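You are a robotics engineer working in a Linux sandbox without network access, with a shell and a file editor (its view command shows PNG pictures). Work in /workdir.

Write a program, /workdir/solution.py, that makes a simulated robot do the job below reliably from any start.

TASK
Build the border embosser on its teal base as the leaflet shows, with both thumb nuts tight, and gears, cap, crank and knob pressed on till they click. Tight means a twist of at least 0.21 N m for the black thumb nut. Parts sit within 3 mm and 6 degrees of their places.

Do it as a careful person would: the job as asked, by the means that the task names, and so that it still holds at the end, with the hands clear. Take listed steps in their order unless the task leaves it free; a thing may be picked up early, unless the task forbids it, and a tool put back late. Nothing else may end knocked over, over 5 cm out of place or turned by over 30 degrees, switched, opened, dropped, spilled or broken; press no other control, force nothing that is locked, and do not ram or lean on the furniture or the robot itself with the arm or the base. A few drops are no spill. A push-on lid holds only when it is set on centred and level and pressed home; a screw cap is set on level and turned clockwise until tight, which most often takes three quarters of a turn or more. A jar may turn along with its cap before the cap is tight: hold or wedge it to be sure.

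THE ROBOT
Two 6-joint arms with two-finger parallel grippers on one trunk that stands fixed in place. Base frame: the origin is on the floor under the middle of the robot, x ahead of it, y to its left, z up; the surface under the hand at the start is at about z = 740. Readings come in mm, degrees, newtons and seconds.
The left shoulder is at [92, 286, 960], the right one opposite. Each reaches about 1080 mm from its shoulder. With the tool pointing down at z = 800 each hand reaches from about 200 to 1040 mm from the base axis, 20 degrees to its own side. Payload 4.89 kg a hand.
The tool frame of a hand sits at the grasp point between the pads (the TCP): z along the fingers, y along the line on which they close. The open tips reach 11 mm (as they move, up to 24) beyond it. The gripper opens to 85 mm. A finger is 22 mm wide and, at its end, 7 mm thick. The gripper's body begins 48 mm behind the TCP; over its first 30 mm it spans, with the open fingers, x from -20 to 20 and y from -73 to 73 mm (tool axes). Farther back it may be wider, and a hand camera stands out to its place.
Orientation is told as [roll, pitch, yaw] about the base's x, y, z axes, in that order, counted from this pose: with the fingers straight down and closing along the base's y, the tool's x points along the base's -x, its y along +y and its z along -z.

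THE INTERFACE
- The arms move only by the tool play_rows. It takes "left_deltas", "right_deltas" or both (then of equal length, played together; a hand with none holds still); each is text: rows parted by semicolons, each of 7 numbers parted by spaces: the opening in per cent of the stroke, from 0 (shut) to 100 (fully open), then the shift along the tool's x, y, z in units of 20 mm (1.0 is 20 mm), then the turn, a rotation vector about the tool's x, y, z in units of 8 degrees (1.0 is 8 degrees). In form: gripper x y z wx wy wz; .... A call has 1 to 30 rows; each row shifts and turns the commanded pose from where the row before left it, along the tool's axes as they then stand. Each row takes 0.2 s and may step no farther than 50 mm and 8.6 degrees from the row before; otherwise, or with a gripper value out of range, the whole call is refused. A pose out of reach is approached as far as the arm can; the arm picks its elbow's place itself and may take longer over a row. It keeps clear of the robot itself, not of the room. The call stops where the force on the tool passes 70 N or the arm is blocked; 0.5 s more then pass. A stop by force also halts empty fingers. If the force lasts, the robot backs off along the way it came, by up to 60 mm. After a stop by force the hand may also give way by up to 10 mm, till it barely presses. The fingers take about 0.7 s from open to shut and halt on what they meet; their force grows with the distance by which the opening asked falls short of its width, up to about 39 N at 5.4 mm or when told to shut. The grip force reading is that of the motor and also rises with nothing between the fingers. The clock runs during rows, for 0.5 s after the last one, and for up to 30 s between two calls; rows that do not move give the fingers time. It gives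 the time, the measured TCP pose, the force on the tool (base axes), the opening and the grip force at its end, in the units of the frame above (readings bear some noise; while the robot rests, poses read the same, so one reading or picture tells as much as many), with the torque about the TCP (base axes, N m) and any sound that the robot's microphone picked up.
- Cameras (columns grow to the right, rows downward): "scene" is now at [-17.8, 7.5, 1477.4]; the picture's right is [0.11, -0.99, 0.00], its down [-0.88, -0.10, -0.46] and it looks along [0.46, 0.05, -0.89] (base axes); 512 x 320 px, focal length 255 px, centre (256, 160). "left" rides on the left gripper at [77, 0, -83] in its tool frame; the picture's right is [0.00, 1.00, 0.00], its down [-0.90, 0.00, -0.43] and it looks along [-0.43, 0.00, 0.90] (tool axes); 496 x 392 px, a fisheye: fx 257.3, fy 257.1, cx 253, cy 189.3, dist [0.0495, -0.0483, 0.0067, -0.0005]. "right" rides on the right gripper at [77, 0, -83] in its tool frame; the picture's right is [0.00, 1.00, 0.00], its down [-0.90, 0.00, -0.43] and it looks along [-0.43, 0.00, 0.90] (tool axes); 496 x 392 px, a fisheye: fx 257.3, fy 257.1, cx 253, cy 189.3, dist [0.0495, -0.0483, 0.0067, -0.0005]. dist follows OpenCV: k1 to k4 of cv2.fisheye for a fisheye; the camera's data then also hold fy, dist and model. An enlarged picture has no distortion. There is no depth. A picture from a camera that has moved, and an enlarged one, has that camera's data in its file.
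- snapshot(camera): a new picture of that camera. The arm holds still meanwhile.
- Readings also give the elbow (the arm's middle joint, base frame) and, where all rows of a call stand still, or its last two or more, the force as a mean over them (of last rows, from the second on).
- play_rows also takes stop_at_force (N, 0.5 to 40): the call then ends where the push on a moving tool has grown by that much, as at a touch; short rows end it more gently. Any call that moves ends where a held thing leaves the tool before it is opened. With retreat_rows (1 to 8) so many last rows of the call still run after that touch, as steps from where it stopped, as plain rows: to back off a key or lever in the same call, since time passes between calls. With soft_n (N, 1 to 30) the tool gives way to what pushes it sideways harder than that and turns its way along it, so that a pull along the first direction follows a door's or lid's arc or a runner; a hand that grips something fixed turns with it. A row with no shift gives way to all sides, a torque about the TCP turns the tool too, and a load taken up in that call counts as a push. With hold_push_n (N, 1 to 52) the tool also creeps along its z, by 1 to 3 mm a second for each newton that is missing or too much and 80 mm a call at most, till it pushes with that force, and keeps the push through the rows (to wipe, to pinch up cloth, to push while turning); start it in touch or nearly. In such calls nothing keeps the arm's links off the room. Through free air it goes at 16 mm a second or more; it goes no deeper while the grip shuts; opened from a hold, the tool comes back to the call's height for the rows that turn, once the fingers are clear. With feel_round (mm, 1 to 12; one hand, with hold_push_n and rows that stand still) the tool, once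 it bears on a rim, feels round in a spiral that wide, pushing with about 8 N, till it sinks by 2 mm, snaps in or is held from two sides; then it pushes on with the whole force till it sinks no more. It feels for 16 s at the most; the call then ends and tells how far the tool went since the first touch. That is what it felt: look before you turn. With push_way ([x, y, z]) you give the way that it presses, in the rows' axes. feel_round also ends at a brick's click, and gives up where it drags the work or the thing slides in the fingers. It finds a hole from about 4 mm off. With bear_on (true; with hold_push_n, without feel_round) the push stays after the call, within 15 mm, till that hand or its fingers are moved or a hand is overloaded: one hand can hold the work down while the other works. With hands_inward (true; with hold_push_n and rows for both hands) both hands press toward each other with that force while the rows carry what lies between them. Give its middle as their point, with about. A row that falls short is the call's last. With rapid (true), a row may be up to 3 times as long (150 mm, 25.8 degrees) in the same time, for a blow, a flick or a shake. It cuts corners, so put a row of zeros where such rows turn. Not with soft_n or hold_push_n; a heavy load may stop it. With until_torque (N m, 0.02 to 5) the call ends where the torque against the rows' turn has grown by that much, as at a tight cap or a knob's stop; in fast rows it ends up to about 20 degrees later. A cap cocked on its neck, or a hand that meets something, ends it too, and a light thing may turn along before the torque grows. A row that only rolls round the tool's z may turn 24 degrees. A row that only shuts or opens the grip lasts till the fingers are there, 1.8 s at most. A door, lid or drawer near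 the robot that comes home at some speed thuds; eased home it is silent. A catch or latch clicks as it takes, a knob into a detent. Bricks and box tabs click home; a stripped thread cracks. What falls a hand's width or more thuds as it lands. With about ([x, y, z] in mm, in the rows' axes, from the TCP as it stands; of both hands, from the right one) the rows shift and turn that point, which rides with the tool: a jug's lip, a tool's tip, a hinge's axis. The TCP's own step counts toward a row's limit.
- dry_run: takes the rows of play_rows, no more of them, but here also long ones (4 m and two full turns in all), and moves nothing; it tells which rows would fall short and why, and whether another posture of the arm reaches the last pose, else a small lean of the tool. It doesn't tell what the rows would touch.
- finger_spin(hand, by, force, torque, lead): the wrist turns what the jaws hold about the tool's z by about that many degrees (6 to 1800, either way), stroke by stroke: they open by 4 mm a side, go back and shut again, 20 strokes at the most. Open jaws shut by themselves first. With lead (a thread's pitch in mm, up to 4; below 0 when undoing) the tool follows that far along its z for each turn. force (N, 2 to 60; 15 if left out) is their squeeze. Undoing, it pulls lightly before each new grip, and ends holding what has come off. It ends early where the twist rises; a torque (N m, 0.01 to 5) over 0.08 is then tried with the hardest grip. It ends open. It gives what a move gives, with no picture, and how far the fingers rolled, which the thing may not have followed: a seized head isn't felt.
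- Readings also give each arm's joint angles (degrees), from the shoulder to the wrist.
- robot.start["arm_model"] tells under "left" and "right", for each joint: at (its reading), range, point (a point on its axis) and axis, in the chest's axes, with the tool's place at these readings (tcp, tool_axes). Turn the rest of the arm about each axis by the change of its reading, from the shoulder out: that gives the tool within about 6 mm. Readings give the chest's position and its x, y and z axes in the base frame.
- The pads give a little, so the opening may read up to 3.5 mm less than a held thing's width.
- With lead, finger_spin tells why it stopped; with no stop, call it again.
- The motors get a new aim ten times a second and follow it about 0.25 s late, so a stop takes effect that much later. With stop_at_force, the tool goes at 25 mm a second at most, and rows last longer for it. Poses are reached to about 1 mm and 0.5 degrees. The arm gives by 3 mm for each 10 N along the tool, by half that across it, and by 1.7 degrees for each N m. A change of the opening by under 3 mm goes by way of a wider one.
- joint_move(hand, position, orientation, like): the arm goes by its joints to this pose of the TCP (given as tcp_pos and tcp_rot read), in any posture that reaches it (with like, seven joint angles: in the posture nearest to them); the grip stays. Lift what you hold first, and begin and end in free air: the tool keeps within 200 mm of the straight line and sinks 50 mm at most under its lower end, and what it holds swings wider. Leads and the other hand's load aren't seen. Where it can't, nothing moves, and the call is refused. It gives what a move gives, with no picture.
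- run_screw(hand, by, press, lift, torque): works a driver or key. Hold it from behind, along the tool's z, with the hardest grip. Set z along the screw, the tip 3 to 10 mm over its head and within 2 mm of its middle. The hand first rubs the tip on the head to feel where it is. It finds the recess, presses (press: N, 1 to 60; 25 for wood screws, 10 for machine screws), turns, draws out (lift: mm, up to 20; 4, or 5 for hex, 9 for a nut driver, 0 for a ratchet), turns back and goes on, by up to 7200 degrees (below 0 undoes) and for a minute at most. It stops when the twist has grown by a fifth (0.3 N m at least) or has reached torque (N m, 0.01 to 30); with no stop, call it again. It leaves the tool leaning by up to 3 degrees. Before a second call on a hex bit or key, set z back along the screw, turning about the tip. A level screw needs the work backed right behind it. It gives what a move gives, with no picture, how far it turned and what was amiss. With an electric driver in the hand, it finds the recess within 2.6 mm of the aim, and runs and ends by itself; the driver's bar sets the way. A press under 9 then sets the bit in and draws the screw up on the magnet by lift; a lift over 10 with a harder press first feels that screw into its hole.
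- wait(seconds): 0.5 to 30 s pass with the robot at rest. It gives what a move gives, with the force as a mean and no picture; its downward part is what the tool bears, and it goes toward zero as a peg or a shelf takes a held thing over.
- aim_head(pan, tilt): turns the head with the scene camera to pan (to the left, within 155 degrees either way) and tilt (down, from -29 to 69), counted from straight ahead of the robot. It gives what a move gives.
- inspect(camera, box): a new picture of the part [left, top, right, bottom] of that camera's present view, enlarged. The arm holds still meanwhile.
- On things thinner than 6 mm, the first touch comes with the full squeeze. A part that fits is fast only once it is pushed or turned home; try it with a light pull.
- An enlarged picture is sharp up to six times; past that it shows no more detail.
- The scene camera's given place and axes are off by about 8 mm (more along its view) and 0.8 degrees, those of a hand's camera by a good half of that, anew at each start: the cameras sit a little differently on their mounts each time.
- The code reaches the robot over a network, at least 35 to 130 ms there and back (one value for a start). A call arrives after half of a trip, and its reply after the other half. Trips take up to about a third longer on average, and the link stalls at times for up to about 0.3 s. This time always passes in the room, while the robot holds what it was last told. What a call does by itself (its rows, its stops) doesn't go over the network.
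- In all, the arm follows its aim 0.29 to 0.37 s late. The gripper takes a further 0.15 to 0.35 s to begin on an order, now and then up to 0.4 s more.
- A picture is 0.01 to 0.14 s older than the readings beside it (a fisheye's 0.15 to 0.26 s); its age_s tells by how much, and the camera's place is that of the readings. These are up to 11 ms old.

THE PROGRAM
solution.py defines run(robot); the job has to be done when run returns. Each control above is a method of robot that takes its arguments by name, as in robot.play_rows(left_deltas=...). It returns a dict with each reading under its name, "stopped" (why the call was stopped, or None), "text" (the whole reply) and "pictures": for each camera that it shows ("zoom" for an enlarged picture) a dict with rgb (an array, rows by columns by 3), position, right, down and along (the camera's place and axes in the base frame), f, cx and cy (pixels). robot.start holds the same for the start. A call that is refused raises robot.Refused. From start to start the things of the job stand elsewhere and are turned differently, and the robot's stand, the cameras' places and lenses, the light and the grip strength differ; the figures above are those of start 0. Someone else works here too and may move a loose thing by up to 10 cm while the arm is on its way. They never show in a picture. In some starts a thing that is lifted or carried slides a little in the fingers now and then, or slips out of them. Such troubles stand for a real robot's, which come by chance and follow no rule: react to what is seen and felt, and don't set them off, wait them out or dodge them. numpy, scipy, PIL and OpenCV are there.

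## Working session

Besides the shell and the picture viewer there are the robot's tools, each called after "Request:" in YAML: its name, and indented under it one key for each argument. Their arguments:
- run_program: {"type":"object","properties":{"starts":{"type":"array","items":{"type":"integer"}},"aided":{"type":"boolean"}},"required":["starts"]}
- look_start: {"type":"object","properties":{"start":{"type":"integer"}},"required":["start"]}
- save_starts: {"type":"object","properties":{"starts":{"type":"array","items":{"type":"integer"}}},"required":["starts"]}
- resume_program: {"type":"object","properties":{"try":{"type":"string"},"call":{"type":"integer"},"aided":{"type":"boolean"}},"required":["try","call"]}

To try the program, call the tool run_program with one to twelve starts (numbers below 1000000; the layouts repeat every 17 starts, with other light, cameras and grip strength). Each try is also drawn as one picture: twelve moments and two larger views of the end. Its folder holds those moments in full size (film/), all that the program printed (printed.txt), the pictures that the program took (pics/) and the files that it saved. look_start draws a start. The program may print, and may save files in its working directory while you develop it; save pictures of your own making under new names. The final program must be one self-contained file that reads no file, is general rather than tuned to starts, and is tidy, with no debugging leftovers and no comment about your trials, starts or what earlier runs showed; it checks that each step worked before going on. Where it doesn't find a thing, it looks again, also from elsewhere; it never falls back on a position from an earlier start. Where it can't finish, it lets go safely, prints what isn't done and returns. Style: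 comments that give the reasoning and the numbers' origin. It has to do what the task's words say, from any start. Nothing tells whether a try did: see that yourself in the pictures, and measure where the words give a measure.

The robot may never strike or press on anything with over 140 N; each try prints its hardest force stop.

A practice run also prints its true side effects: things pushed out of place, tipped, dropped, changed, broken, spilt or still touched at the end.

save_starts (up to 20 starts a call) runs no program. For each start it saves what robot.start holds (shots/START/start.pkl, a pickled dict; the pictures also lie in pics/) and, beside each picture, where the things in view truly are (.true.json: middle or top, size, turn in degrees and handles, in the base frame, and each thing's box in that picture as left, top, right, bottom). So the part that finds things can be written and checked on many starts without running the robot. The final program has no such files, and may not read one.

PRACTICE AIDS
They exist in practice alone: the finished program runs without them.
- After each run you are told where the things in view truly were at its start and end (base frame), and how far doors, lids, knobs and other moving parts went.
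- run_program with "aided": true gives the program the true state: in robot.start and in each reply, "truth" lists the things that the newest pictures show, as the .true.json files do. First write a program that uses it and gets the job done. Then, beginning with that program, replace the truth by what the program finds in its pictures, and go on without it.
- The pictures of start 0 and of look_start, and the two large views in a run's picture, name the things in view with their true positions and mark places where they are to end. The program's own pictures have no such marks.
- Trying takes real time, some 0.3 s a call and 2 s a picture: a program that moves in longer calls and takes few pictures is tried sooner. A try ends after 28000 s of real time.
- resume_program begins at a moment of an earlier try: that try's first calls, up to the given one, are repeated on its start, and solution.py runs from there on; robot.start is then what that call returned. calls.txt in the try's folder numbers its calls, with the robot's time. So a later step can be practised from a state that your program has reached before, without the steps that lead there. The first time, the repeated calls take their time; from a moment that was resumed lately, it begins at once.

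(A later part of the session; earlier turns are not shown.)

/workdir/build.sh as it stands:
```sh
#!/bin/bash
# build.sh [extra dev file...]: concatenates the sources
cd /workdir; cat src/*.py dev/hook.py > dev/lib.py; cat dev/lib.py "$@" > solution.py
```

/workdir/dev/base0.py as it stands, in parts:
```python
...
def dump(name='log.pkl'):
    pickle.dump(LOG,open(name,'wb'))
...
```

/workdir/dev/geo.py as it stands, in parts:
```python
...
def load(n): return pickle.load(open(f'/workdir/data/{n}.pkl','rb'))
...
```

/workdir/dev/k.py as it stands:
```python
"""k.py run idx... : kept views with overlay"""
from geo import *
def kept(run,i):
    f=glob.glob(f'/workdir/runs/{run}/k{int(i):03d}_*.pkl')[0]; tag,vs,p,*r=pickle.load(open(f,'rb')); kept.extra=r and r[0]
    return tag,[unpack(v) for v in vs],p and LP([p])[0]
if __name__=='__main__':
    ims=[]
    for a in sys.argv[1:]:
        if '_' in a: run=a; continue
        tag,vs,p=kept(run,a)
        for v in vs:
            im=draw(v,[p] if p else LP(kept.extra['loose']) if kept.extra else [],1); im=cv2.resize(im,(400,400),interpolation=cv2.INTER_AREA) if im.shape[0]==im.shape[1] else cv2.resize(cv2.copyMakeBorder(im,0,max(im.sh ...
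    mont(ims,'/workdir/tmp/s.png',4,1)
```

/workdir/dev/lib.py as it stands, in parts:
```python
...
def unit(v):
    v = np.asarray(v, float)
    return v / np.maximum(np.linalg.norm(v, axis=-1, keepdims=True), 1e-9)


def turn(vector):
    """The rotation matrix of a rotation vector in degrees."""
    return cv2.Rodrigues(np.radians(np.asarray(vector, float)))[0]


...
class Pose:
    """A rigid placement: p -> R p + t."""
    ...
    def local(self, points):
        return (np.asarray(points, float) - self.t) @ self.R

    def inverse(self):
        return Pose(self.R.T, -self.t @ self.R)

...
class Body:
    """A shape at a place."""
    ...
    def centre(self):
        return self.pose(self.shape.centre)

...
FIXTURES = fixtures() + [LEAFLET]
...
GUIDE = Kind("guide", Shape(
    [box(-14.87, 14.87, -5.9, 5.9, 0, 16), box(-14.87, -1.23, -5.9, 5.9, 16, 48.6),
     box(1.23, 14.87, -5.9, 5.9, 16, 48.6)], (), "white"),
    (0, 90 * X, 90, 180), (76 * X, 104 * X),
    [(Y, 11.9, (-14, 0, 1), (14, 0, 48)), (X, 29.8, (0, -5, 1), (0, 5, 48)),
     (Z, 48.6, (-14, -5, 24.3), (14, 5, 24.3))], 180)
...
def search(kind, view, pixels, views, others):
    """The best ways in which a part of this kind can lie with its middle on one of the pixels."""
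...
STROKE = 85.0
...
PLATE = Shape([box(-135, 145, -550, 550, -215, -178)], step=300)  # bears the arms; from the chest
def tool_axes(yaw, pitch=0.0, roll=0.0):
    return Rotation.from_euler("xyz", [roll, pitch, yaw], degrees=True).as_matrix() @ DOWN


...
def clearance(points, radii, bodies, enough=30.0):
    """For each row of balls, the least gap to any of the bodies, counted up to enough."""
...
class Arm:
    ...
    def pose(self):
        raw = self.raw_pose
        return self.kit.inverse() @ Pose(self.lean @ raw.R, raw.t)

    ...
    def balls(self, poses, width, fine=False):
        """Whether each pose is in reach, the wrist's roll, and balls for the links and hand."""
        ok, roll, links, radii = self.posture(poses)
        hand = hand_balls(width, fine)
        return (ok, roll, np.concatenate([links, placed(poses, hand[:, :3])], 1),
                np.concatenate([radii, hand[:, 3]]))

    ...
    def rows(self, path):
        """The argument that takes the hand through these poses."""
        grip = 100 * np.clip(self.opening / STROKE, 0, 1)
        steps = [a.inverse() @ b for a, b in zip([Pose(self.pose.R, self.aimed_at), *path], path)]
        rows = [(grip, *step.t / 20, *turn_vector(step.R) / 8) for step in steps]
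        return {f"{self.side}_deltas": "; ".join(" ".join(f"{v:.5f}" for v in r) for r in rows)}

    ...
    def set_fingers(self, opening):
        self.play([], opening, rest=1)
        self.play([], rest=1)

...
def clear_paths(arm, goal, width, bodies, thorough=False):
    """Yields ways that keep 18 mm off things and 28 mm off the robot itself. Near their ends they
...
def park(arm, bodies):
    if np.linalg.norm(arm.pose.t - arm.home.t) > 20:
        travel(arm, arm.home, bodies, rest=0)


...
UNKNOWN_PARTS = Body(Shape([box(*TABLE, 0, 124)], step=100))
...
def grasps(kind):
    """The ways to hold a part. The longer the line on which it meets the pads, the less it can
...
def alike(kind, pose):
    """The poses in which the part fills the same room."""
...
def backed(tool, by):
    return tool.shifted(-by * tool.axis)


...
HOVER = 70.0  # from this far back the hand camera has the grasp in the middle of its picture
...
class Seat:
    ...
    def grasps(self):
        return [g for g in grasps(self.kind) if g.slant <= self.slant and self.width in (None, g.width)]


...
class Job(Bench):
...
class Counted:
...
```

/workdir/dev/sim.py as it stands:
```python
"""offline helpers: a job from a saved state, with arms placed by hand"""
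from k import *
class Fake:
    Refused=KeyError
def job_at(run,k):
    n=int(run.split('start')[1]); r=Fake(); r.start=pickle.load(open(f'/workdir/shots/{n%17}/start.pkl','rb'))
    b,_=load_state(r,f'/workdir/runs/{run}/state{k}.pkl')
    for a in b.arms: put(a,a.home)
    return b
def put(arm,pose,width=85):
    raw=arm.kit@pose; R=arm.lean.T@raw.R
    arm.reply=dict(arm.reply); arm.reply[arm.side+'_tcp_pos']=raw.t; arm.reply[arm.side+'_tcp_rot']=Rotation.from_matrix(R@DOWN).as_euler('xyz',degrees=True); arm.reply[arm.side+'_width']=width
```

Request:
run_program:
  starts: [113]

```text
start 113: the program ran to its end; ended at 56 s after 41 calls; force stops 0; side effects: none; picture: runs/025_start113/film.png
truly, at the start (base frame, mm): bronze bush middle [426.0, 48.0, 758.0], turned -59.0 degrees; bronze bush middle [511.0, -201.0, 749.0], turned -78.0 degrees; bronze bush middle [450.0, 92.0, 758.0], turned -104.0 degrees; bronze bush middle [348.0, -289.0, 758.0], turned 109.0 degrees; brass pattern roller middle [285.0, 245.0, 806.0], turned -136.0 degrees; black pressure roller middle [334.0, -401.0, 791.0], turned -132.0 degrees; white strip guide middle [316.0, 99.0, 775.0], turned 42.0 degrees; spacer tube middle [233.0, -64.0, 766.0], turned 24.0 degrees; white strip guide middle [200.0, -297.0, 764.0], turned -47.0 degrees; spacer tube middle [206.0, -146.0, 749.0], turned 95.0 degrees; teal bridge plate middle [297.0, -70.0, 764.0], turned -90.0 degrees; black thumb nut middle [360.0, 272.0, 749.0], turned -103.0 degrees; black thumb nut middle [400.0, -242.0, 760.0], turned -54.0 degrees; orange gear middle [427.0, -364.0, 759.0], turned -146.0 degrees; yellow gear middle [236.0, 101.0, 756.0], turned 178.0 degrees; black spindle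 cap middle [203.0, -107.0, 746.0], turned 106.0 degrees
truly, at the end (base frame, mm): bronze bush middle [426.0, 48.0, 758.0], turned -59.0 degrees; bronze bush middle [511.0, -201.0, 749.0], turned -78.0 degrees; bronze bush middle [450.0, 92.0, 758.0], turned -104.0 degrees; bronze bush middle [348.0, -289.0, 758.0], turned 109.0 degrees; brass pattern roller middle [285.0, 245.0, 806.0], turned -136.0 degrees; black pressure roller middle [334.0, -401.0, 791.0], turned -132.0 degrees; white strip guide middle [316.0, 99.0, 775.0], turned 42.0 degrees; spacer tube middle [233.0, -64.0, 766.0], turned 24.0 degrees; white strip guide middle [200.0, -297.0, 764.0], turned -47.0 degrees; spacer tube middle [206.0, -146.0, 749.0], turned 95.0 degrees; teal bridge plate middle [297.0, -70.0, 764.0], turned -90.0 degrees; black thumb nut middle [360.0, 272.0, 749.0], turned -103.0 degrees; black thumb nut middle [400.0, -242.0, 760.0], turned -54.0 degrees; orange gear middle [427.0, -364.0, 759.0], turned -146.0 degrees; yellow gear middle [236.0, 101.0, 756.0], turned 178.0 degrees; black spindle cap middle [203.0, -107.0, 746.0], turned 106.0 degrees
```

```bash
cd /workdir; cat runs/025_start113/printed.txt | cut -c1-330; ls runs/025_start113
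```

```text
   18 k0 calibrated left 7 0.16 [427.44 -69.6  739.89] [-0.04  0.05  0.01] [-4.09 -0.66  8.34 -0.17  0.18 -0.06]
   19 k0 view 90 55 330 [  55.23 -136.11  179.59] [  84.25 -244.44  164.12]
   25 k0 40 [0.76 0.89 1.69] None [ 47.6  43.3   0.  101.  144.4  29.6  90.8] [-174.67  272.74  529.81] [[-175.8   269.88  529.37]
 [ -21.95  100.69  210.73]
 [-115.91   15.25  210.73]
 [ -48.63  -58.73  210.99]]
   27 k1 25 [0.96 0.69 1.09] None [ 47.6  45.1   0.  101.2 147.3  29.4  91.4] [-167.58  263.93  521.31] [[-168.9   262.59  519.6 ]
 [ -23.02  102.37  192.7 ]
 [-116.92   16.86  192.7 ]
 [ -49.61  -57.06  194.68]]
   28 k2 15 [0.96 0.69 1.89] None [ 47.6  46.2   0.  101.1 148.3  29.4  91.4] [-167.09  257.92  512.91] [[-165.24  258.56  514.03]
 [ -22.77  102.1   183.81]
 [-116.67   16.6   183.81]
 [ -49.36  -57.33  185.48]]
   30 k3 8 [-0.24 -0.21  1.09] None [ 47.7  47.1   0.  100.6 148.   29.4  90.6] [-163.    255.52  508.31] [[-162.65  254.61  509.06]
 [ -22.32   99.76  177.18]
 [-116.42   14.48  177.18]
 [ -49.28  -59.62  177.67]]
   31 k4 0 [0.96 0.39 0.49] None [ 47.6  48.2   0.  100.8 149.9  29.4  91.4] [-159.7   253.02  503.91] [[-158.77  251.31  503.54]
 [ -22.44  101.49  167.7 ]
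 [-116.37   16.01  167.7 ]
 [ -49.07  -57.94  169.07]]
                                                                                                                                                                                                                                                                                                                                          
calls.txt
film
film.png
k001_side.pkl
k002_side.pkl
k003_side.pkl
k004_side.pkl
k005_side.pkl
pics
printed.txt
side0.png
side15.png
side25.png
side40.png
side8.png
solution.py
```

View /workdir/runs/025_start113/side0.png

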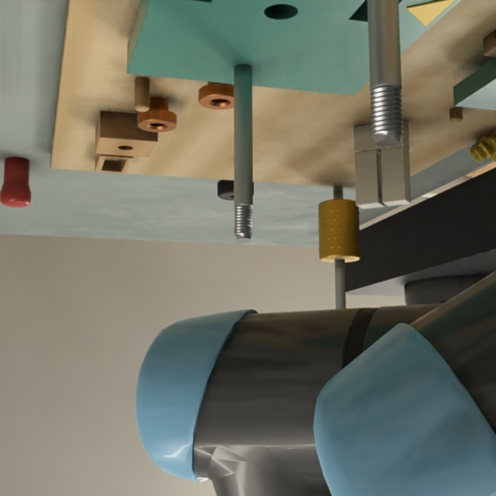

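```bash
cd /workdir; ls runs/025_start113/film; sed -n 186,200p runs/024_start113/calls.txt | cut -c1-260; sed -n 45,80p runs/024_start113/printed.txt | cut -c1-200; python -c "
from PIL import Image
import glob
a=Image.open('runs/024_start113/film/07_447s.png'); b=Image.open(sorted(glob.glob('runs/025_start113/film/*'))[-3]); print(a.size,b.size)
w,h=a.size
c=Image.new('RGB',(1280,800))
c.paste(a.crop((w*.15,h*.1,w*.75,h*.7)).resize((640,400)),(0,0)); c.paste(b.crop((w*.15,h*.1,w*.75,h*.7)).resize((640,400)),(640,0)); c.crop((0,0,1280,400)).save('tmp/s.png')"
```

```text
00_0s.png
01_7s.png
02_13s.png
03_13s.png
04_20s.png
05_28s.png
06_38s.png
07_43s.png
08_48s.png
09_48s.png
10_55s.png
11_56s.png
186 293.0 s dry_run
187 296.5 s play_rows
188 296.6 s dry_run
189 299.6 s play_rows
190 299.7 s inspect
191 299.8 s dry_run
192 302.0 s play_rows
193 302.1 s inspect
194 309.6 s dry_run
195 312.5 s play_rows
196 312.6 s dry_run
197 317.6 s play_rows
198 317.7 s inspect
199 321.9 s play_rows
200 323.2 s play_rows
  555 k19 === step 3 near guide after call 185
  581 k20 examined guide [-226.71 -227.07   24.22] 0 [('guide', array([-0.14,  0.03,  0.08]), 0, 0.84, 0.81)]
  587 k20 plan left False 29.8 60 8.39 5 7.48
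  599 k20   hover [-0.71  0.09  0.02] 0.87
  604 k21   short [ 10.44   3.76 -28.07] stopped in row 14 (left hand): the arm was blocked (forearm on something outside); the commanded pose is now the measured one
near guide: the fingers did not get down to the guide
  606 k21 look round [-155.15 -153.15   87.93]
  642 k22   in seat [-0.89  0.93 -7.92] 2.82 0.38 0.0 -93.54
  642 k23 fallen []
  662 k24 examined guide [-226.8  -227.1    24.33] 0 [('guide', array([-0.25, -0.09,  0.09]), 0, 0.81, 0.71)]
  667 k24 plan left False 29.8 60 21.82 5 8.47
  676 k24   hover [-0.67  0.26  0.07] 0.89
  683 k25   short [ 13.44   1.15 -12.49] stopped in row 6 (left hand): the arm was blocked (forearm on something outside); the commanded pose is now the measured one
near guide: the fingers did not get down to the guide
  684 k25 look round [-161.97 -164.85   96.13]
  717 k26   in seat [-0.98 -0.61 -6.71] 1.88 0.42 0.0 -89.72
  717 k27 fallen []
  740 k28 examined guide [-225.72 -226.37   26.66] 1 [('guide', array([-1.66, -0.73, -2.21]), 0, 0.81, 0.76)]
  749 k28 plan left False 29.8 60 21.82 5 10.44
  757 k28   hover [-0.13  0.25  0.06] 0.87
  763 k29   short [ 13.14   1.9  -10.48] stopped in row 8 (left hand): the arm was blocked (forearm on something outside); the commanded pose is now the measured one
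near guide: the fingers did not get down to the guide
  764 k29 look round [-163.17 -166.84   95.33]
  793 k30   in seat [-0.96  1.35 -8.23] 3.24 0.28 0.0 -110.84
  793 k31 fallen []
  811 k32 examined guide [-226.9  -226.96   24.3 ] 0 [('guide', array([-0.35, -0.05,  0.1 ]), 0, 0.81, 0.85)]
  816 k32 plan left False 29.8 60 21.82 5 12.46
  823 k32   hover [-0.35  0.06  0.09] 0.89
  827 k33   short [ 2.9  -2.25 -3.94] stopped in row 5 (left hand): the arm was blocked (forearm on something outside); the commanded pose is now the measured one
near guide: the fingers did not get down to the guide
  829 k33 look round [-161.47 -168.85   83.33]
  855 k34   in seat [-0.3   1.62 -7.94] 3.76 0.25 0.0 -116.06
  855 k35 fallen []
  874 k36 examined guide [-227.03 -227.18   24.33] 0 [('guide', array([-0.43,  0.35,  0.01]), 0, 0.81, 0.83)]
  897 k36 nudge guide [-227.46 -226.83   24.34] [ -0. -66.   0.] [-217.36 -193.81   29.38] 155.0 3.05
  923 k36   nudged [  0.29 -66.67  -0.85] [0.1 0.5 0.3]
(640, 400) (640, 400)
```

View /workdir/tmp/s.png

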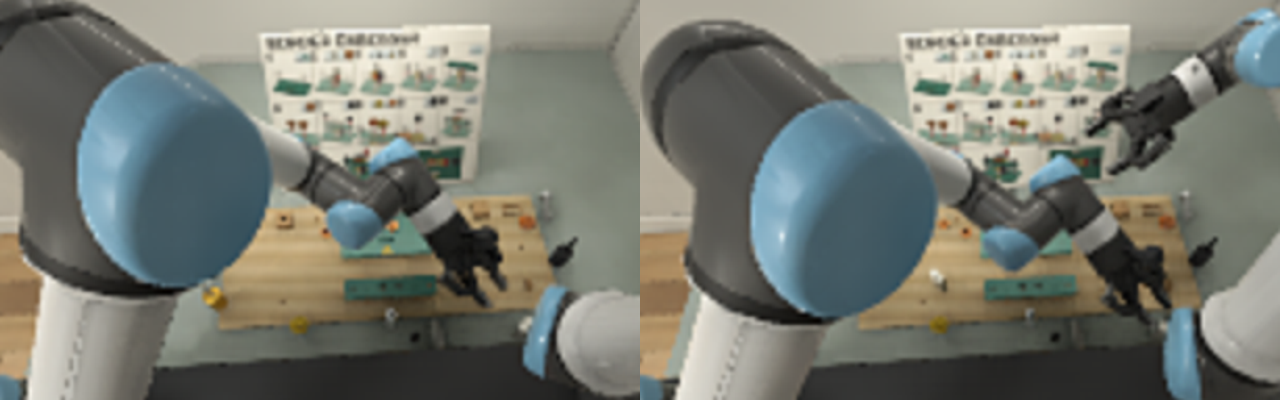

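```bash
cd /workdir; for r in runs/*_start62 runs/*_start28 runs/*_start45 runs/*_start96; do echo $r; sed -n '/step 3 /,/step 4 /p' $r/printed.txt | grep -v "in hand\|down\|gate" | cut -c1-170 | head -16; done; cat dev/t20.py
```

```text
runs/018_start62
  349 k25 === step 3 near guide after call 166
  360 k26 examined guide [-227.01 -227.1    24.24] 0 [('guide', array([-0.42, -0.06,  1.07]), 1, 0.81, 0.76)]
  363 k26 plan right False 29.8 60 8.39 5 5.15
  367 k26   hover [ 0.26  0.52 -0.04] 0.86
  371 k27   gripped 29.8 29.9 37.0 [ 0.5  -0.05 -1.2 ] [0.5 0.1 0.6]
  374 k28   aside [  10. -420.    2.] 0.0
  392 k30 examined guide [  11.22 -419.94   25.42] 0 [('guide', array([-0.01, -0.21, -0.96]), 1, 0.75, 0.97)]
  392 k30 plan right True 29.8 0 19.64 5 0.93
  395 k30   hover [ 0.24 -0.03 -0.01] 0.83
  398 k31 look round [   8.65 -416.55  115.86]
  412 k33 examined guide [  11.7  -420.61   24.32] 0 [('guide', array([-0.44,  0.6 , -0.02]), 0, 0.83, 0.93)]
  412 k33 plan right True 11.9 0 24.36 5 1.06
  414 k33   hover [0.75 0.07 0.11] 0.92
  419 k34   gripped 11.9 12.0 37.5 [ 0.59 -0.33 -0.2 ] [ 0.6 -0.3  0.3]
  442 k37   seated? [-0.11  0.13  0.71] 0.14
  446 k37   in seat [-0.25 -0.29  1.55] 0.23 0.94
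runs/009_start28
runs/015_start45
  324 k19 === step 3 near guide after call 142
  334 k20 examined guide [-227.09 -227.35   24.18] 1 [('guide', array([0.1 , 0.27, 0.2 ]), 0, 0.84, 0.67)]
  336 k20 plan right False 29.8 30 18.65 5 1.97
  339 k20   hover [-0.4  -0.16 -0.01] 0.81
  342 k21   gripped 29.8 30.2 41.9 [-0.2  -0.63 -0.14] [ 0.7 -0.1  0.9]
  346 k22   aside [-150. -400.    2.] 0.0
  364 k24 examined guide [-150.35 -399.86   23.96] 0 [('guide', array([3.46, 1.16, 6.54]), 1, 0.87, 0.94)]
  366 k24 plan right False 29.8 15 18.41 5 1.16
  372 k24   hover [-1.77  0.77 -0.04] 0.5
  375 k25   gripped 29.8 30.1 41.7 [ 1.16 -2.08  0.63] [-0.2  0.1  0.6]
  378 k26   aside [ -10. -420.    2.] 0.0
  393 k28 examined guide [ -11.18 -419.63   26.01] 0 [('guide', array([ 0.01,  0.16, -1.59]), 0, 0.8, 0.97)]
  393 k28 plan right True 29.8 0 19.64 5 0.96
  395 k28   hover [-0.12 -0.1   0.06] 0.9
  398 k29   gripped 29.8 30.0 41.7 [ 0.56 -0.36  0.79] [ 0.7 -0.2  0.5]
  415 k32   seated? [ 0.9   0.43 -0.47] 0.14
runs/021_start96
"""plan all seats offline on the detected parts"""
from geo import *
class R: pass
def job_of(n,D):
    r=R(); r.start=pickle.load(open(f'shots/{n%17}/start.pkl','rb')); b=Job(r)
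    for a in b.arms: kR,kt,a.lean,a.mount,a.bias=D[a.side]; a.kit=Pose(kR,kt)
    return b
def rehearse(b,verbose=False):
    out=[]
    for s in SEATS:
        if s in b.built: continue
        for k in range(5):
            c=[p for p in b.loose if p.kind is s.kind]
            if not c: out.append(f'{s.name}:NONE'); break
            t0=time.process_time(); pl=b.plan_for(s,c,k==0); dt=time.process_time()-t0
            if dt>8: out.append(f'({dt:.0f}s)')
            if not pl: out.append(f'{s.name}:STUCK {[(p.centre.round(),round(p.pose.tilt)) for p in c]}'); b.loose.remove(c[0]); break
            b.loose.remove(pl.part)
            d=f'{s.kind.name} {pl.arm.side[0]} t{pl.part.pose.tilt:.0f} w{pl.grasp.width} z{pl.grasp.tool.t[2]-tip_depth(pl.grasp.width):.1f} s{pl.grasp.slant} p{pl.play} c{pl.cost:.1f}'
            if pl.direct:
                if pl.cost>3.5 or verbose or k: out.append(d)
                break
            spots=free_spots(pl.arm,pl.part.centre,b.bodies())
            end=best_rest(pl.arm,s.kind,pl.grasp,spots,b.bodies())
            if s.kind is CRANK and end.tilt<1: end=resting(CRANK,end.R@turn(20*Y),end(CRANK.shape.centre),ground(end.t)+2).pose
            out.append('ASIDE '+d+f' ->t{end.tilt:.0f}'); b.loose.append(Part(s.kind,end.shifted(-2*Z))); b.loose[-1].sharp=1
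        b.built[s]=Part(s.kind,s.pose)
    return out
if __name__=='__main__':
  for n in map(int,sys.argv[1:]):
    D=load(n); b=job_of(n,D); t0=time.process_time()
    b.loose=[Part(KINDS[i],Pose(R_,t)) for i,R_,t in pickle.load(open(f'data/{n}_parts.pkl','rb'))]+[Part(BRIDGE,Pose(None,(-130,0,19)))]
    out=rehearse(b,len(sys.argv)==2)
    print(n,f'{time.process_time()-t0:.0f}s',' | '.join(out),flush=True)
```

```bash
cd /workdir/dev; export OMP_NUM_THREADS=1; cat > t58.py <<'EOF'
from sim import *
b=job_at('024_start113',3); L,R=b.arms
g=min((p for p in b.loose if p.kind is GUIDE),key=lambda p:p.centre[0]); print(g.centre,g.pose.yaw)
def terms(arm,poses,width=STROKE):
    self=arm
    ok, roll, points, radii = self.balls(poses, width)
    _, _, others, other_radii = self.other.balls([self.other.home], STROKE)
    pillar = self.kit.local(self.chest + [(-70, 0, z) for z in range(-180, 600, 60)])
    others = np.concatenate([others[0], pillar]); other_radii = np.concatenate([other_radii, np.full(len(pillar), 75)])
    squares = (points ** 2).sum(2)[..., None] - 2 * points @ others.T + (others ** 2).sum(1)
    own = np.linalg.norm(points[:, 20:, None] - points[:, None, :10], axis=3)
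    plate = Body(PLATE, self.kit.inverse() @ Pose(t=self.chest))
    return np.c_[ok,roll,(np.sqrt(np.maximum(squares, 0)) - radii[:, None] - other_radii).min((1, 2)),(own - radii[20:, None] - radii[:10]).min((1, 2)),clearance(points[:, 10:], radii[10:], [plate], 60) - 7]
seen=set()
for arm in (R,L):
  for gr in sorted(grasps(GUIDE),key=lambda g:(g.width,g.slant,g.cost)):
    for k,s in enumerate(alike(GUIDE,g.pose)):
        t=s@gr.tool
        key=(arm.side,gr.width,np.round(t.R,1).tobytes())
        if gr.slant>75 or key in seen or abs(t.R[2,1])>.1 or t.t[2]<28: continue
        seen.add(key); T=terms(arm,[t,backed(t,HOVER)])
        if T[:,0].all() and T[:,2:].min()>-5: print(arm.side,gr.width,gr.slant,t.t.round(),t.axis,'x',t.R[:,0],T[0,1:].round(),T[1,2:].round())
EOF
python t58.py
```

```text
[-226.71 -227.07   24.22] 132.73617064913336
right 11.9 60 [-223. -231.   32.] [-0.59  0.63 -0.5 ] x [-0.34  0.37  0.87] [ -7. 229.  32.   2.] [235.  64.  49.]
right 11.9 75 [-221. -234.   41.] [-0.66  0.71 -0.26] x [-0.18  0.19  0.97] [ -3. 232.  58.   5.] [237. 105.  53.]
right 29.8 30 [-224. -225.   35.] [-0.37 -0.34 -0.86] x [ 0.64  0.59 -0.5 ] [-157.  161.   63.    4.] [161. 118.  52.]
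right 29.8 30 [-224. -225.   35.] [-0.37 -0.34 -0.86] x [-0.64 -0.59  0.5 ] [ 23. 161.  63.   4.] [161. 102.  52.]
right 29.8 45 [-222. -222.   39.] [-0.52 -0.48 -0.71] x [ 0.52  0.48 -0.71] [-164.  161.  122.    6.] [160. 172.  53.]
right 29.8 45 [-222. -222.   39.] [-0.52 -0.48 -0.71] x [-0.52 -0.48  0.71] [ 16. 161. 112.   6.] [160. 155.  53.]
right 29.8 60 [-220. -221.   29.] [-0.64 -0.59 -0.5 ] x [-0.37 -0.34  0.87] [ 10. 161. 152.   8.] [160. 195.  53.]
right 29.8 75 [-219. -220.   32.] [-0.71 -0.66 -0.26] x [-0.19 -0.17  0.97] [  5. 160. 178.  10.] [158. 216.  53.]
left 11.9 15 [-224. -230.   51.] [-0.18  0.19 -0.97] x [ 0.66 -0.71 -0.26] [-161.    8.  263.    4.] [  3. 262.  53.]
left 11.9 30 [-221. -233.   56.] [-0.34  0.36 -0.87] x [ 0.59 -0.64 -0.5 ] [-164.   19.  263.    9.] [ 25. 264.  53.]
left 11.9 30 [-221. -233.   56.] [-0.34  0.36 -0.87] x [-0.59  0.64  0.5 ] [ 16.  -2. 263.   9.] [ 18. 264.  53.]
left 29.8 15 [-226. -227.   42.] [-0.19 -0.18 -0.97] x [ 0.71  0.65 -0.26] [-73.  12. 269.   3.] [  1. 267.  53.]
left 29.8 30 [-224. -225.   35.] [-0.37 -0.34 -0.86] x [ 0.64  0.59 -0.5 ] [-77.  36. 271.   4.] [ 40. 268.  53.]
left 29.8 30 [-224. -225.   35.] [-0.37 -0.34 -0.86] x [-0.64 -0.59  0.5 ] [103.   6. 271.   4.] [ 11. 268.  53.]
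left 29.8 45 [-222. -222.   39.] [-0.52 -0.48 -0.71] x [ 0.52  0.48 -0.71] [-81.  60. 269.   7.] [ 82. 264.  53.]
left 29.8 45 [-222. -222.   39.] [-0.52 -0.48 -0.71] x [-0.52 -0.48  0.71] [ 99.  25. 269.   7.] [ 55. 264.  53.]
left 29.8 60 [-220. -221.   29.] [-0.64 -0.59 -0.5 ] x [ 0.37  0.34 -0.87] [-84.  92. 269.   9.] [117. 261.  53.]
left 29.8 60 [-220. -221.   29.] [-0.64 -0.59 -0.5 ] x [-0.37 -0.34  0.87] [ 96.  60. 269.   9.] [101. 261.  53.]
```

```bash
cd /workdir; cat > dev/x2.py <<'EOF'

import traceback, re
def terms(self,poses,width=STROKE):
    ok, roll, points, radii = self.balls(poses, width)
    _, _, others, other_radii = self.other.balls([self.other.pose], STROKE)
    pillar = self.kit.local(self.chest + [(-70, 0, z) for z in range(-180, 600, 60)])
    others = np.concatenate([others[0], pillar]); other_radii = np.concatenate([other_radii, np.full(len(pillar), 75)])
    squares = (points ** 2).sum(2)[..., None] - 2 * points @ others.T + (others ** 2).sum(1)
    own = np.linalg.norm(points[:, 20:, None] - points[:, None, :10], axis=3)
    plate = Body(PLATE, self.kit.inverse() @ Pose(t=self.chest))
    return np.c_[ok,roll,(np.sqrt(np.maximum(squares, 0)) - radii[:, None] - other_radii).min((1, 2)),(own - radii[20:, None] - radii[:10]).min((1, 2)),clearance(points[:, 10:], radii[10:], [plate], 60)]
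def run(robot):
    try:
        robot = Counted(robot)
        b = Job(robot); L, R = b.arms
        for a in b.arms: a.kit = Pose(None, (427, -70, 740))
        bodies = FIXTURES + [UNKNOWN_PARTS]
        park(R, bodies); park(L, bodies)
        rng = np.random.default_rng(1); out = []
        for opening in (85, 30):
          for a in b.arms: a.set_fingers(opening)
          rng = np.random.default_rng(1); n = 0
          while n < 260:
            arm = b.arms[n % 2]
            lean = rng.uniform(0, 65) * unit([*rng.normal(size=2), 0])
            Rr = turn(lean) @ tool_axes(rng.uniform(-180, 180))
            t = np.array([rng.uniform(-300, -200), rng.uniform(-450, 550), rng.uniform(15, 70)])
            way = unit([1, rng.uniform(-1, 1), rng.uniform(0, .5)])
            poses = [Pose(Rr, t + way * 3 * k) for k in range(22, -1, -1)]
            T = terms(arm, poses); g = T[:, 2:].min(1)
            if not T[:, 0].all() or g[0] < 35 or g[-1] > 0: continue
            path = next(clear_paths(arm, poses[0], STROKE, []), None)
            if path is None: continue
            n += 1
            pre = path[::-1][::len(path) // 7 + 1][::-1]
            arm.opening = opening
            try: text = robot.dry_run(**arm.rows(pre + poses[1:]))['text']
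            except robot.Refused as e: print(e); continue
            if n < 4: print(len(pre), text[:600])
            out.append((arm.side, opening, Rr, t, way, len(pre), text, T, terms(arm, poses, opening)))
        pickle.dump(out, open('dry.pkl', 'wb'))
    except Exception:
        print(traceback.format_exc())
    print(' ' * 2500)
EOF
./build.sh dev/x2.py
```

```text
(no output)
```

Request:
run_program:
  starts: [113]

```text
start 113: the program ran to its end; ended at 96 s after 532 calls; force stops 0; side effects: none; picture: runs/026_start113/film.png
truly, at the start (base frame, mm): bronze bush middle [426.0, 48.0, 758.0], turned -59.0 degrees; bronze bush middle [511.0, -201.0, 749.0], turned -78.0 degrees; bronze bush middle [450.0, 92.0, 758.0], turned -104.0 degrees; bronze bush middle [348.0, -289.0, 758.0], turned 109.0 degrees; brass pattern roller middle [285.0, 245.0, 806.0], turned -136.0 degrees; black pressure roller middle [334.0, -401.0, 791.0], turned -132.0 degrees; white strip guide middle [316.0, 99.0, 775.0], turned 42.0 degrees; spacer tube middle [233.0, -64.0, 766.0], turned 24.0 degrees; white strip guide middle [200.0, -297.0, 764.0], turned -47.0 degrees; spacer tube middle [206.0, -146.0, 749.0], turned 95.0 degrees; teal bridge plate middle [297.0, -70.0, 764.0], turned -90.0 degrees; black thumb nut middle [360.0, 272.0, 749.0], turned -103.0 degrees; black thumb nut middle [400.0, -242.0, 760.0], turned -54.0 degrees; orange gear middle [427.0, -364.0, 759.0], turned -146.0 degrees; yellow gear middle [236.0, 101.0, 756.0], turned 178.0 degrees; black spindle cap middle [203.0, -107.0, 746.0], turned 106.0 degrees
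truly, at the end (base frame, mm): bronze bush middle [426.0, 48.0, 758.0], turned -59.0 degrees; bronze bush middle [511.0, -201.0, 749.0], turned -78.0 degrees; bronze bush middle [450.0, 92.0, 758.0], turned -104.0 degrees; bronze bush middle [348.0, -289.0, 758.0], turned 109.0 degrees; brass pattern roller middle [285.0, 245.0, 806.0], turned -136.0 degrees; black pressure roller middle [334.0, -401.0, 791.0], turned -132.0 degrees; white strip guide middle [316.0, 99.0, 775.0], turned 42.0 degrees; spacer tube middle [233.0, -64.0, 766.0], turned 24.0 degrees; white strip guide middle [200.0, -297.0, 764.0], turned -47.0 degrees; spacer tube middle [206.0, -146.0, 749.0], turned 95.0 degrees; teal bridge plate middle [297.0, -70.0, 764.0], turned -90.0 degrees; black thumb nut middle [360.0, 272.0, 749.0], turned -103.0 degrees; black thumb nut middle [400.0, -242.0, 760.0], turned -54.0 degrees; orange gear middle [427.0, -364.0, 759.0], turned -146.0 degrees; yellow gear middle [236.0, 101.0, 756.0], turned 178.0 degrees; black spindle cap middle [203.0, -107.0, 746.0], turned 106.0 degrees
```

```bash
cd /workdir; cat runs/026_start113/printed.txt | cut -c1-700 | head -20; python - <<'EOF'
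import pickle,re,collections
D=pickle.load(open('runs/026_start113/dry.pkl','rb')); print(len(D))
c=collections.Counter(re.sub(r'[\d.]+','N',d[6])[:260] for d in D)
for k,v in c.most_common(8): print(v,k)
EOF
```

```text
6 left hand would fall short: row 17, 18, 19, 20, 21, 22, 23, 24, 25, 26, 27, 28 (row 17: the arm would meet the robot's body; short by 4.0 mm and 0.0 degrees; no clear posture reaches the last pose from here)
6 right hand would fall short: row 14, 15, 16, 17, 18, 19, 20, 21, 22, 23, 24, 25, 26, 27, 28 (row 14: the arm would meet the robot's body; short by 4.0 mm and 0.0 degrees; no clear posture reaches the last pose from here)
5 left hand would fall short: row 22, 23, 24, 25, 26, 27 (row 22: the arm would meet the robot's body; short by 6.0 mm and 0.0 degrees; no clear posture reaches the last pose from here)
6 left hand would fall short: row 20, 21, 22, 23, 24, 25, 26, 27, 28 (row 20: the arm would meet the robot's body; short by 6.0 mm and 0.0 degrees; no clear posture reaches the last pose from here)
6 right hand would fall short: row 18, 19, 20, 21, 22, 23, 24, 25, 26, 27, 28 (row 18: the arm would meet the other arm; short by 5.0 mm and 0.0 degrees; no clear posture reaches the last pose from here)
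5 left hand would fall short: row 26, 27 (row 26: the arm would meet the robot's body; short by 5.0 mm and 0.0 degrees; no clear posture reaches the last pose from here)
                                                                                                                                                                                                                                                                                                                                                                                                                                                                                                                                                                                                                                                                                                                            
520
25 every row is in reach
25 left hand would fall short: row N, N, N, N, N, N, N, N (row N: the arm would meet the robot's body; short by N mm and N degrees; no clear posture reaches the last pose from here)
24 left hand would fall short: row N, N, N, N, N, N, N, N, N, N, N, N (row N: the arm would meet the robot's body; short by N mm and N degrees; no clear posture reaches the last pose from here)
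23 right hand would fall short: row N, N, N, N, N, N, N, N, N (row N: the arm would meet the robot's body; short by N mm and N degrees; no clear posture reaches the last pose from here)
23 left hand would fall short: row N, N, N, N, N, N, N, N, N, N (row N: the arm would meet the robot's body; short by N mm and N degrees; no clear posture reaches the last pose from here)
23 left hand would fall short: row N, N, N, N, N, N, N, N, N (row N: the arm would meet the robot's body; short by N mm and N degrees; no clear posture reaches the last pose from here)
22 right hand would fall short: row N, N, N, N, N, N, N, N, N, N (row N: the arm would meet the robot's body; short by N mm and N degrees; no clear posture reaches the last pose from here)
18 right hand would fall short: row N, N, N, N, N, N, N, N, N, N, N (row N: the arm would meet the robot's body; short by N mm and N degrees; no clear posture reaches the last pose from here)
```

```bash
cd /workdir; cat > tmp/dry.py <<'EOF'
import pickle,re,collections,numpy as np
np.set_printoptions(suppress=True,precision=1,linewidth=200)
D=pickle.load(open('runs/026_start113/dry.pkl','rb'))
res=collections.defaultdict(list)
for side,op,R,t,way,npre,text,T,Tw in D:
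    m=re.search(r'\(row (\d+): (.*?); short by ([\d.]+)',text)
    if not m: res[op,'none'].append((T[-1,2:].min(),Tw[-1,2:].min(),T[-1,2:].argmin())); continue
    row,why,short=int(m[1]),m[2],float(m[3]); k=row-npre
    if k<1: res[op,'pre'].append((k,0,0)); continue
    kk=max(k-short/3,0); f=lambda T:np.array([np.interp(kk,range(len(T)),T[:,j]) for j in (2,3,4)])
    g,gw=f(T),f(Tw); j=g.argmin()
    res[op,why[18:],['other','own','plate'][j]].append((g[j],gw[j],np.degrees(np.arccos(-R[2,2]))))
for k,v in sorted(res.items(),key=str):
    v=np.array(v); print(k,len(v),'open',np.percentile(v[:,0],[0,10,50,90,100]),'real',np.percentile(v[:,1],[0,10,50,90,100]))
EOF
python tmp/dry.py
```

```text
(30, " the robot's body", 'other') 2 open [-7.8 -6.4 -0.8  4.9  6.3] real [-7.8 -5.1  6.1 17.2 20. ]
(30, " the robot's body", 'own') 1 open [13.7 13.7 13.7 13.7 13.7] real [18.1 18.1 18.1 18.1 18.1]
(30, " the robot's body", 'plate') 230 open [-6.   2.6 13.  22.3 28. ] real [12. 15. 18. 24. 29.]
(30, ' the other arm', 'other') 12 open [10.8 12.7 16.2 21.3 23.9] real [10.8 12.7 16.2 21.3 23.9]
(30, ' the other arm', 'plate') 5 open [ 1.3  5.3 13.  16.7 19. ] real [17.  18.3 25.  27.2 28. ]
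(30, 'none') 10 open [-5.  -3.2 -2.   0.   0. ] real [15.  15.9 20.5 22.2 24. ]
(85, " the robot's body", 'other') 1 open [-4.8 -4.8 -4.8 -4.8 -4.8] real [-4.8 -4.8 -4.8 -4.8 -4.8]
(85, " the robot's body", 'own') 1 open [27.1 27.1 27.1 27.1 27.1] real [27.1 27.1 27.1 27.1 27.1]
(85, " the robot's body", 'plate') 228 open [-18.3  10.2  18.   22.   27. ] real [-18.3  10.2  18.   22.   27. ]
(85, ' the other arm', 'other') 13 open [10.7 11.7 15.9 19.7 22.1] real [10.7 11.7 15.9 19.7 22.1]
(85, ' the other arm', 'plate') 1 open [19.7 19.7 19.7 19.7 19.7] real [19.7 19.7 19.7 19.7 19.7]
(85, 'none') 15 open [-12.  -7.  -2.   0.   0.] real [-12.  -7.  -2.   0.   0.]
(85, 'pre') 1 open [0. 0. 0. 0. 0.] real [0. 0. 0. 0. 0.]
```

```bash
cd /workdir; export OMP_NUM_THREADS=1; cat dev/ed.py; grep -n "misses" src/*.py; grep -n "def pose_step" -A32 src/30_fit.py; grep -n "def springs" -A6 src/30_fit.py; sed -n '/step 8 /,/step 9 /p' runs/024_start114/printed.txt | cut -c1-200
```

```text
def edit(p,*pairs):
    p='/workdir/src/'+p; s=open(p).read()
    for a,b in pairs:
        if isinstance(a,tuple): i=s.index(a[0]); a=s[i:s.index(a[1],i)] if a[1] else s[i:]
        assert s.count(a)==1,(p,a,s.count(a)); s=s.replace(a,b)
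    open(p,'w').write(s)
src/10_shapes.py:95:        the way to that point; infinite where it misses."""
src/30_fit.py:160:    rows, misses, scales = [], [], []
src/30_fit.py:168:        misses.append(((found - view.project(points)) * normals).sum(1))
src/30_fit.py:170:    rows, misses, scales = map(np.concatenate, (rows, misses, scales))
src/30_fit.py:174:        weights = 0.25 / scales ** 2 / (1 + ((misses - rows @ step) / (leniency * scales)) ** 2) ** 2
src/30_fit.py:176:                               rows.T @ (weights * misses) + stiffness @ pull)
src/40_arm.py:118:        self.misses = []  # the tool's poses that it has failed to reach, or to grip in
src/50_moves.py:38:    random = np.random.default_rng(len(arm.misses))
src/50_moves.py:107:            arm.misses.append(goal)
src/50_moves.py:234:                and all(remoteness(goal, miss) > 40 for miss in arm.misses)
src/60_grasps.py:123:    for miss in arm.misses:
src/70_bench.py:169:            arm.misses.append(tool)
src/70_bench.py:175:            arm.misses.append(tool)
src/70_bench.py:190:            arm.misses.append(tool)
src/70_bench.py:253:        arm.misses.append(start)
src/80_job.py:342:                arm.misses.clear()
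157:def pose_step(sightings, about, stiffness, pull=np.zeros(6)):
158-    """The small motion that brings model edges onto the edges found; the stiffness holds each
159-    of its shifts and turns near pull."""
160-    rows, misses, scales = [], [], []
161-    for view, reach, points, found, normals, contrast in sightings:
162-        use = contrast > 3
163-        points, found, normals = points[use], found[use], normals[use]
164-        q = view.pose.local(points)
165-        slope = np.column_stack([normals, -(normals * q[:, :2]).sum(1) / q[:, 2]])
166-        slope = (slope * view.f / q[:, 2:]) @ view.pose.R.T
167-        rows.append(np.hstack([slope, np.radians(np.cross(points - about, slope))]))
168-        misses.append(((found - view.project(points)) * normals).sum(1))
169-        scales.append(max(0.5, reach / 3) * np.sqrt(1 + 8 / contrast[use]))
170-    rows, misses, scales = map(np.concatenate, (rows, misses, scales))
171-    step = np.zeros(6)
172-    for leniency in (4, 2, 2, 2):
173-        # Neighbouring points err alike, hence the small weight; far-off ones count less still.
174-        weights = 0.25 / scales ** 2 / (1 + ((misses - rows @ step) / (leniency * scales)) ** 2) ** 2
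175-        step = np.linalg.solve(rows.T * weights @ rows + stiffness,
176-                               rows.T @ (weights * misses) + stiffness @ pull)
177-    return Pose().turned(step[3:], about).shifted(step[:3])
178-
179-
180-def springs(shifts, turns, R=np.eye(3)):
181-    """The stiffness that goes with these spreads along and about the axes R."""
182-    frame = np.kron(np.eye(2), R)
183-    return frame @ np.diag(1 / np.r_[shifts, turns] ** 2.0) @ frame.T
184-
185-
186-RESTING = springs((5, 5, 0.1), (0.3, 0.3, 15))
187-FREE = springs((5, 5, 4), (12, 12, 15))
188-
189-
180:def springs(shifts, turns, R=np.eye(3)):
181-    """The stiffness that goes with these spreads along and about the axes R."""
182-    frame = np.kron(np.eye(2), R)
183-    return frame @ np.diag(1 / np.r_[shifts, turns] ** 2.0) @ frame.T
184-
185-
186-RESTING = springs((5, 5, 0.1), (0.3, 0.3, 15))
  958 k53 === step 8 bridge after call 366
  983 k54 examined bridge [-130.    0.   24.] 0 [('bridge', array([ 0.11, -0.14,  0.76]), 0, 0.98, 0.92)]
  984 k54 plan right False 38 15 1.21 5 3.57
  993 k54   hover [ 0.17  0.39 -0.06] 0.98
 1002 k55   gripped 38 37.9 41.7 [ 0.25 -0.59 -0.35] [-0.1  0.6  0.5]
 1009 k55   in hand  [-0.21 -0.12  0.18] -0.13 0.95 0.95 37.9
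 1009 k56   aside [  30. -380.    2.] 0.0
 1018 k56   in hand  [ 0.2  -0.13  0.56] -0.04 0.93 0.94 37.9
 1025 k57   set down [-0.65 -0.31 -0.94]
 1037 k58 examined bridge [  29.28 -380.3     6.13] 0 [('bridge', array([-0.45, -0.41, -1.2 ]), 0, 0.98, 0.97)]
 1037 k58 plan right True 38 0 4.0 5 1.76
 1042 k58   hover [0.33 0.12 0.27] 0.98
 1049 k59   gripped 38 38.0 41.5 [ 0.85  0.23 -0.43] [-0.6 -0.7  0. ]
 1054 k59   in hand  [-0.27 -0.43 -0.07] 0.26 0.95 0.98 38.0
 1063 k60   sighted brass roller [-0.71  0.61 -0.  ] 0.75
 1064 k61   sighted black roller [-0.67  0.11  0.  ] 0.9
 1069 k62   in hand  [ 0.03 -0.37  0.21] 0.04 0.95 0.98 38.0
 1074 k63   gate 51.0 [0.31 0.32 0.86] [-0.2 -1.3 -1.8]
 1076 k63   down 47.0 [-0.4   1.13 46.56] [ 0.3 -0.7 -2.1] None
 1078 k63   gate 42.0 [-0.53 -0.18  0.76] [-0.4 -0.5 -1.6]
 1081 k63   down 38.0 [-0.9  -0.97 38.46] [-0.   0.2 -2.2] None
 1083 k63   gate 22.0 [0.   0.13 0.46] [ 0.6  0.4 -2. ]
 1085 k63   down 18.0 [-0.3   0.13 18.56] [ 0.4 -0.4 -1.6] None
 1087 k63   down 9 [0.1  0.23 9.96] [-0.3  0.2 -2.4] None
 1093 k63   down -2.5 [ 0.3  -0.17  0.16] [-0.4  0.5  1.2] stopped in row 11 (right hand): the force on the tool change
 1096 k63   in hand  [ 0.01 -0.53 -0.33] -0.11 0.94 0.95 38.0
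 1096 k64   seated? [ 0.28 -0.12  0.5 ] 0.06
 1107 k64   in seat [-0.34  0.27  0.81] 0.05 0.9 0.99 328.49
 1107 k65 === step 9 left bush in the bridge after call 428
```

```bash
cd /workdir; grep -n -i "force\b\|stopped\|passed" runs/024_start110/printed.txt | grep -v "the push" | cut -c1-260 | head -20; grep -n -v "play_rows$\|dry_run$\|inspect$" runs/024_start110/calls.txt | cut -c1-200| head -20; grep -n "spun\|pressed\|felt" runs/024_start110/printed.txt | cut -c1-420
```

```text
12:  389 k5   down 5 [0.03 0.24 8.72] [-0.  1.  1.] stopped in row 7 (right hand): the force on the tool changed
13:  393 k5   felt [ 0.13 -0.16  0.02] stopped in row 3 (right hand): it sank and bears again, or is held from two sides; the commanded pose is now the measured one
14:  396 k5   down -2.5 [ 0.23 -0.06  0.02] [ 0.7 -0.8  0.7] stopped in row 3 (right hand): the force on the tool changed
82:  745 k37   down -2.5 [-1.03 -0.54 -0.  ] [ 0.3 -0.1 -2. ] stopped in row 11 (left hand): the force on the tool changed
95:  813 k43   down -2.5 [ 0.66  0.07 10.84] [ 0.3  0.1 -1.9] stopped in row 5 (right hand): the force on the tool changed
109:  880 k49   down 9 [ 0.57  0.25 60.22] [-2.9 -0.6 -0.6] stopped in row 5 (left hand): the force on the tool changed 
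133: 1028 k59   down -2.5 [ 0.24  0.19 -0.19] [-3.3  0.4  0.9] stopped in row 9 (right hand): the force on the tool changed
185: 1290 k81   down -2.5 [1.42 0.61 0.02] [-0.8  0.1  1. ] stopped in row 9 (right hand): the force on the tool changed
198: 1352 k87   down 4.5 [0.56 0.5  7.22] [ 0.1  0.1 -0.3] stopped in row 4 (right hand): the force on the tool changed
203: 1665 k88   spun [  0.11  70.15 120.84] fingers rolled: 228.0 | strokes: 4 | stopped: the twist at the wrist rose to the torque asked for
213: 1705 k92   down 4.5 [-0.81  0.36  7.42] [ 0.3 -0.7  0.9] stopped in row 3 (right hand): the force on the tool changed
218: 2023 k93   spun [ -1.31 -70.16 121.44] fingers rolled: 253.0 | strokes: 4 | stopped: the twist at the wrist rose to the torque asked for
230: 2072 k97   down -2.5 [ 1.19 -0.62  0.42] [-1.1 -0.4  1.4] stopped in row 10 (left hand): the force on the tool changed
242: 2122 k101   down -2.5 [-0.59  0.53 -0.04] [0.5 0.1 0.2] stopped in row 10 (left hand): the force on the tool changed
252: 2168 k105   down -2.5 [ 0.8  -0.13  0.34] [-0.4  1.   1.8] stopped in row 8 (left hand): the force on the tool changed 
269: 2250 k110   down -2.5 [ 0.24 -0.35 -0.32] [-0.3  0.2  0.4] stopped in row 11 (right hand): the force on the tool change
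281: 2301 k115   down -2.5 [ 0.28 -0.08  0.27] [-0.2 -0.1  0.6] stopped in row 12 (left hand): the force on the tool changed
542:542 915.9 s finger_spin
543:543 979.5 s finger_spin
544:544 1015.5 s finger_spin
572:572 1123.1 s finger_spin
573:573 1187.4 s finger_spin
574:574 1223.3 s finger_spin
13:  393 k5   felt [ 0.13 -0.16  0.02] stopped in row 3 (right hand): it sank and bears again, or is held from two sides; the commanded pose is now the measured one
201: 1484 k88   spun [  0.11  70.35 123.14] fingers rolled: 1060.0 | strokes: 7
202: 1597 k88   spun [  0.21  69.95 120.94] fingers rolled: 900.0 | strokes: 6
203: 1665 k88   spun [  0.11  70.15 120.84] fingers rolled: 228.0 | strokes: 4 | stopped: the twist at the wrist rose to the torque asked for
216: 1840 k93   spun [ -0.51 -69.95 123.54] fingers rolled: 1050.0 | strokes: 7
217: 1957 k93   spun [ -0.71 -69.36 121.94] fingers rolled: 900.0 | strokes: 6
218: 2023 k93   spun [ -1.31 -70.16 121.44] fingers rolled: 253.0 | strokes: 4 | stopped: the twist at the wrist rose to the torque asked for
255: 2178 k106   pressed 9 False
257: 2183 k106   pressed 13 True
```

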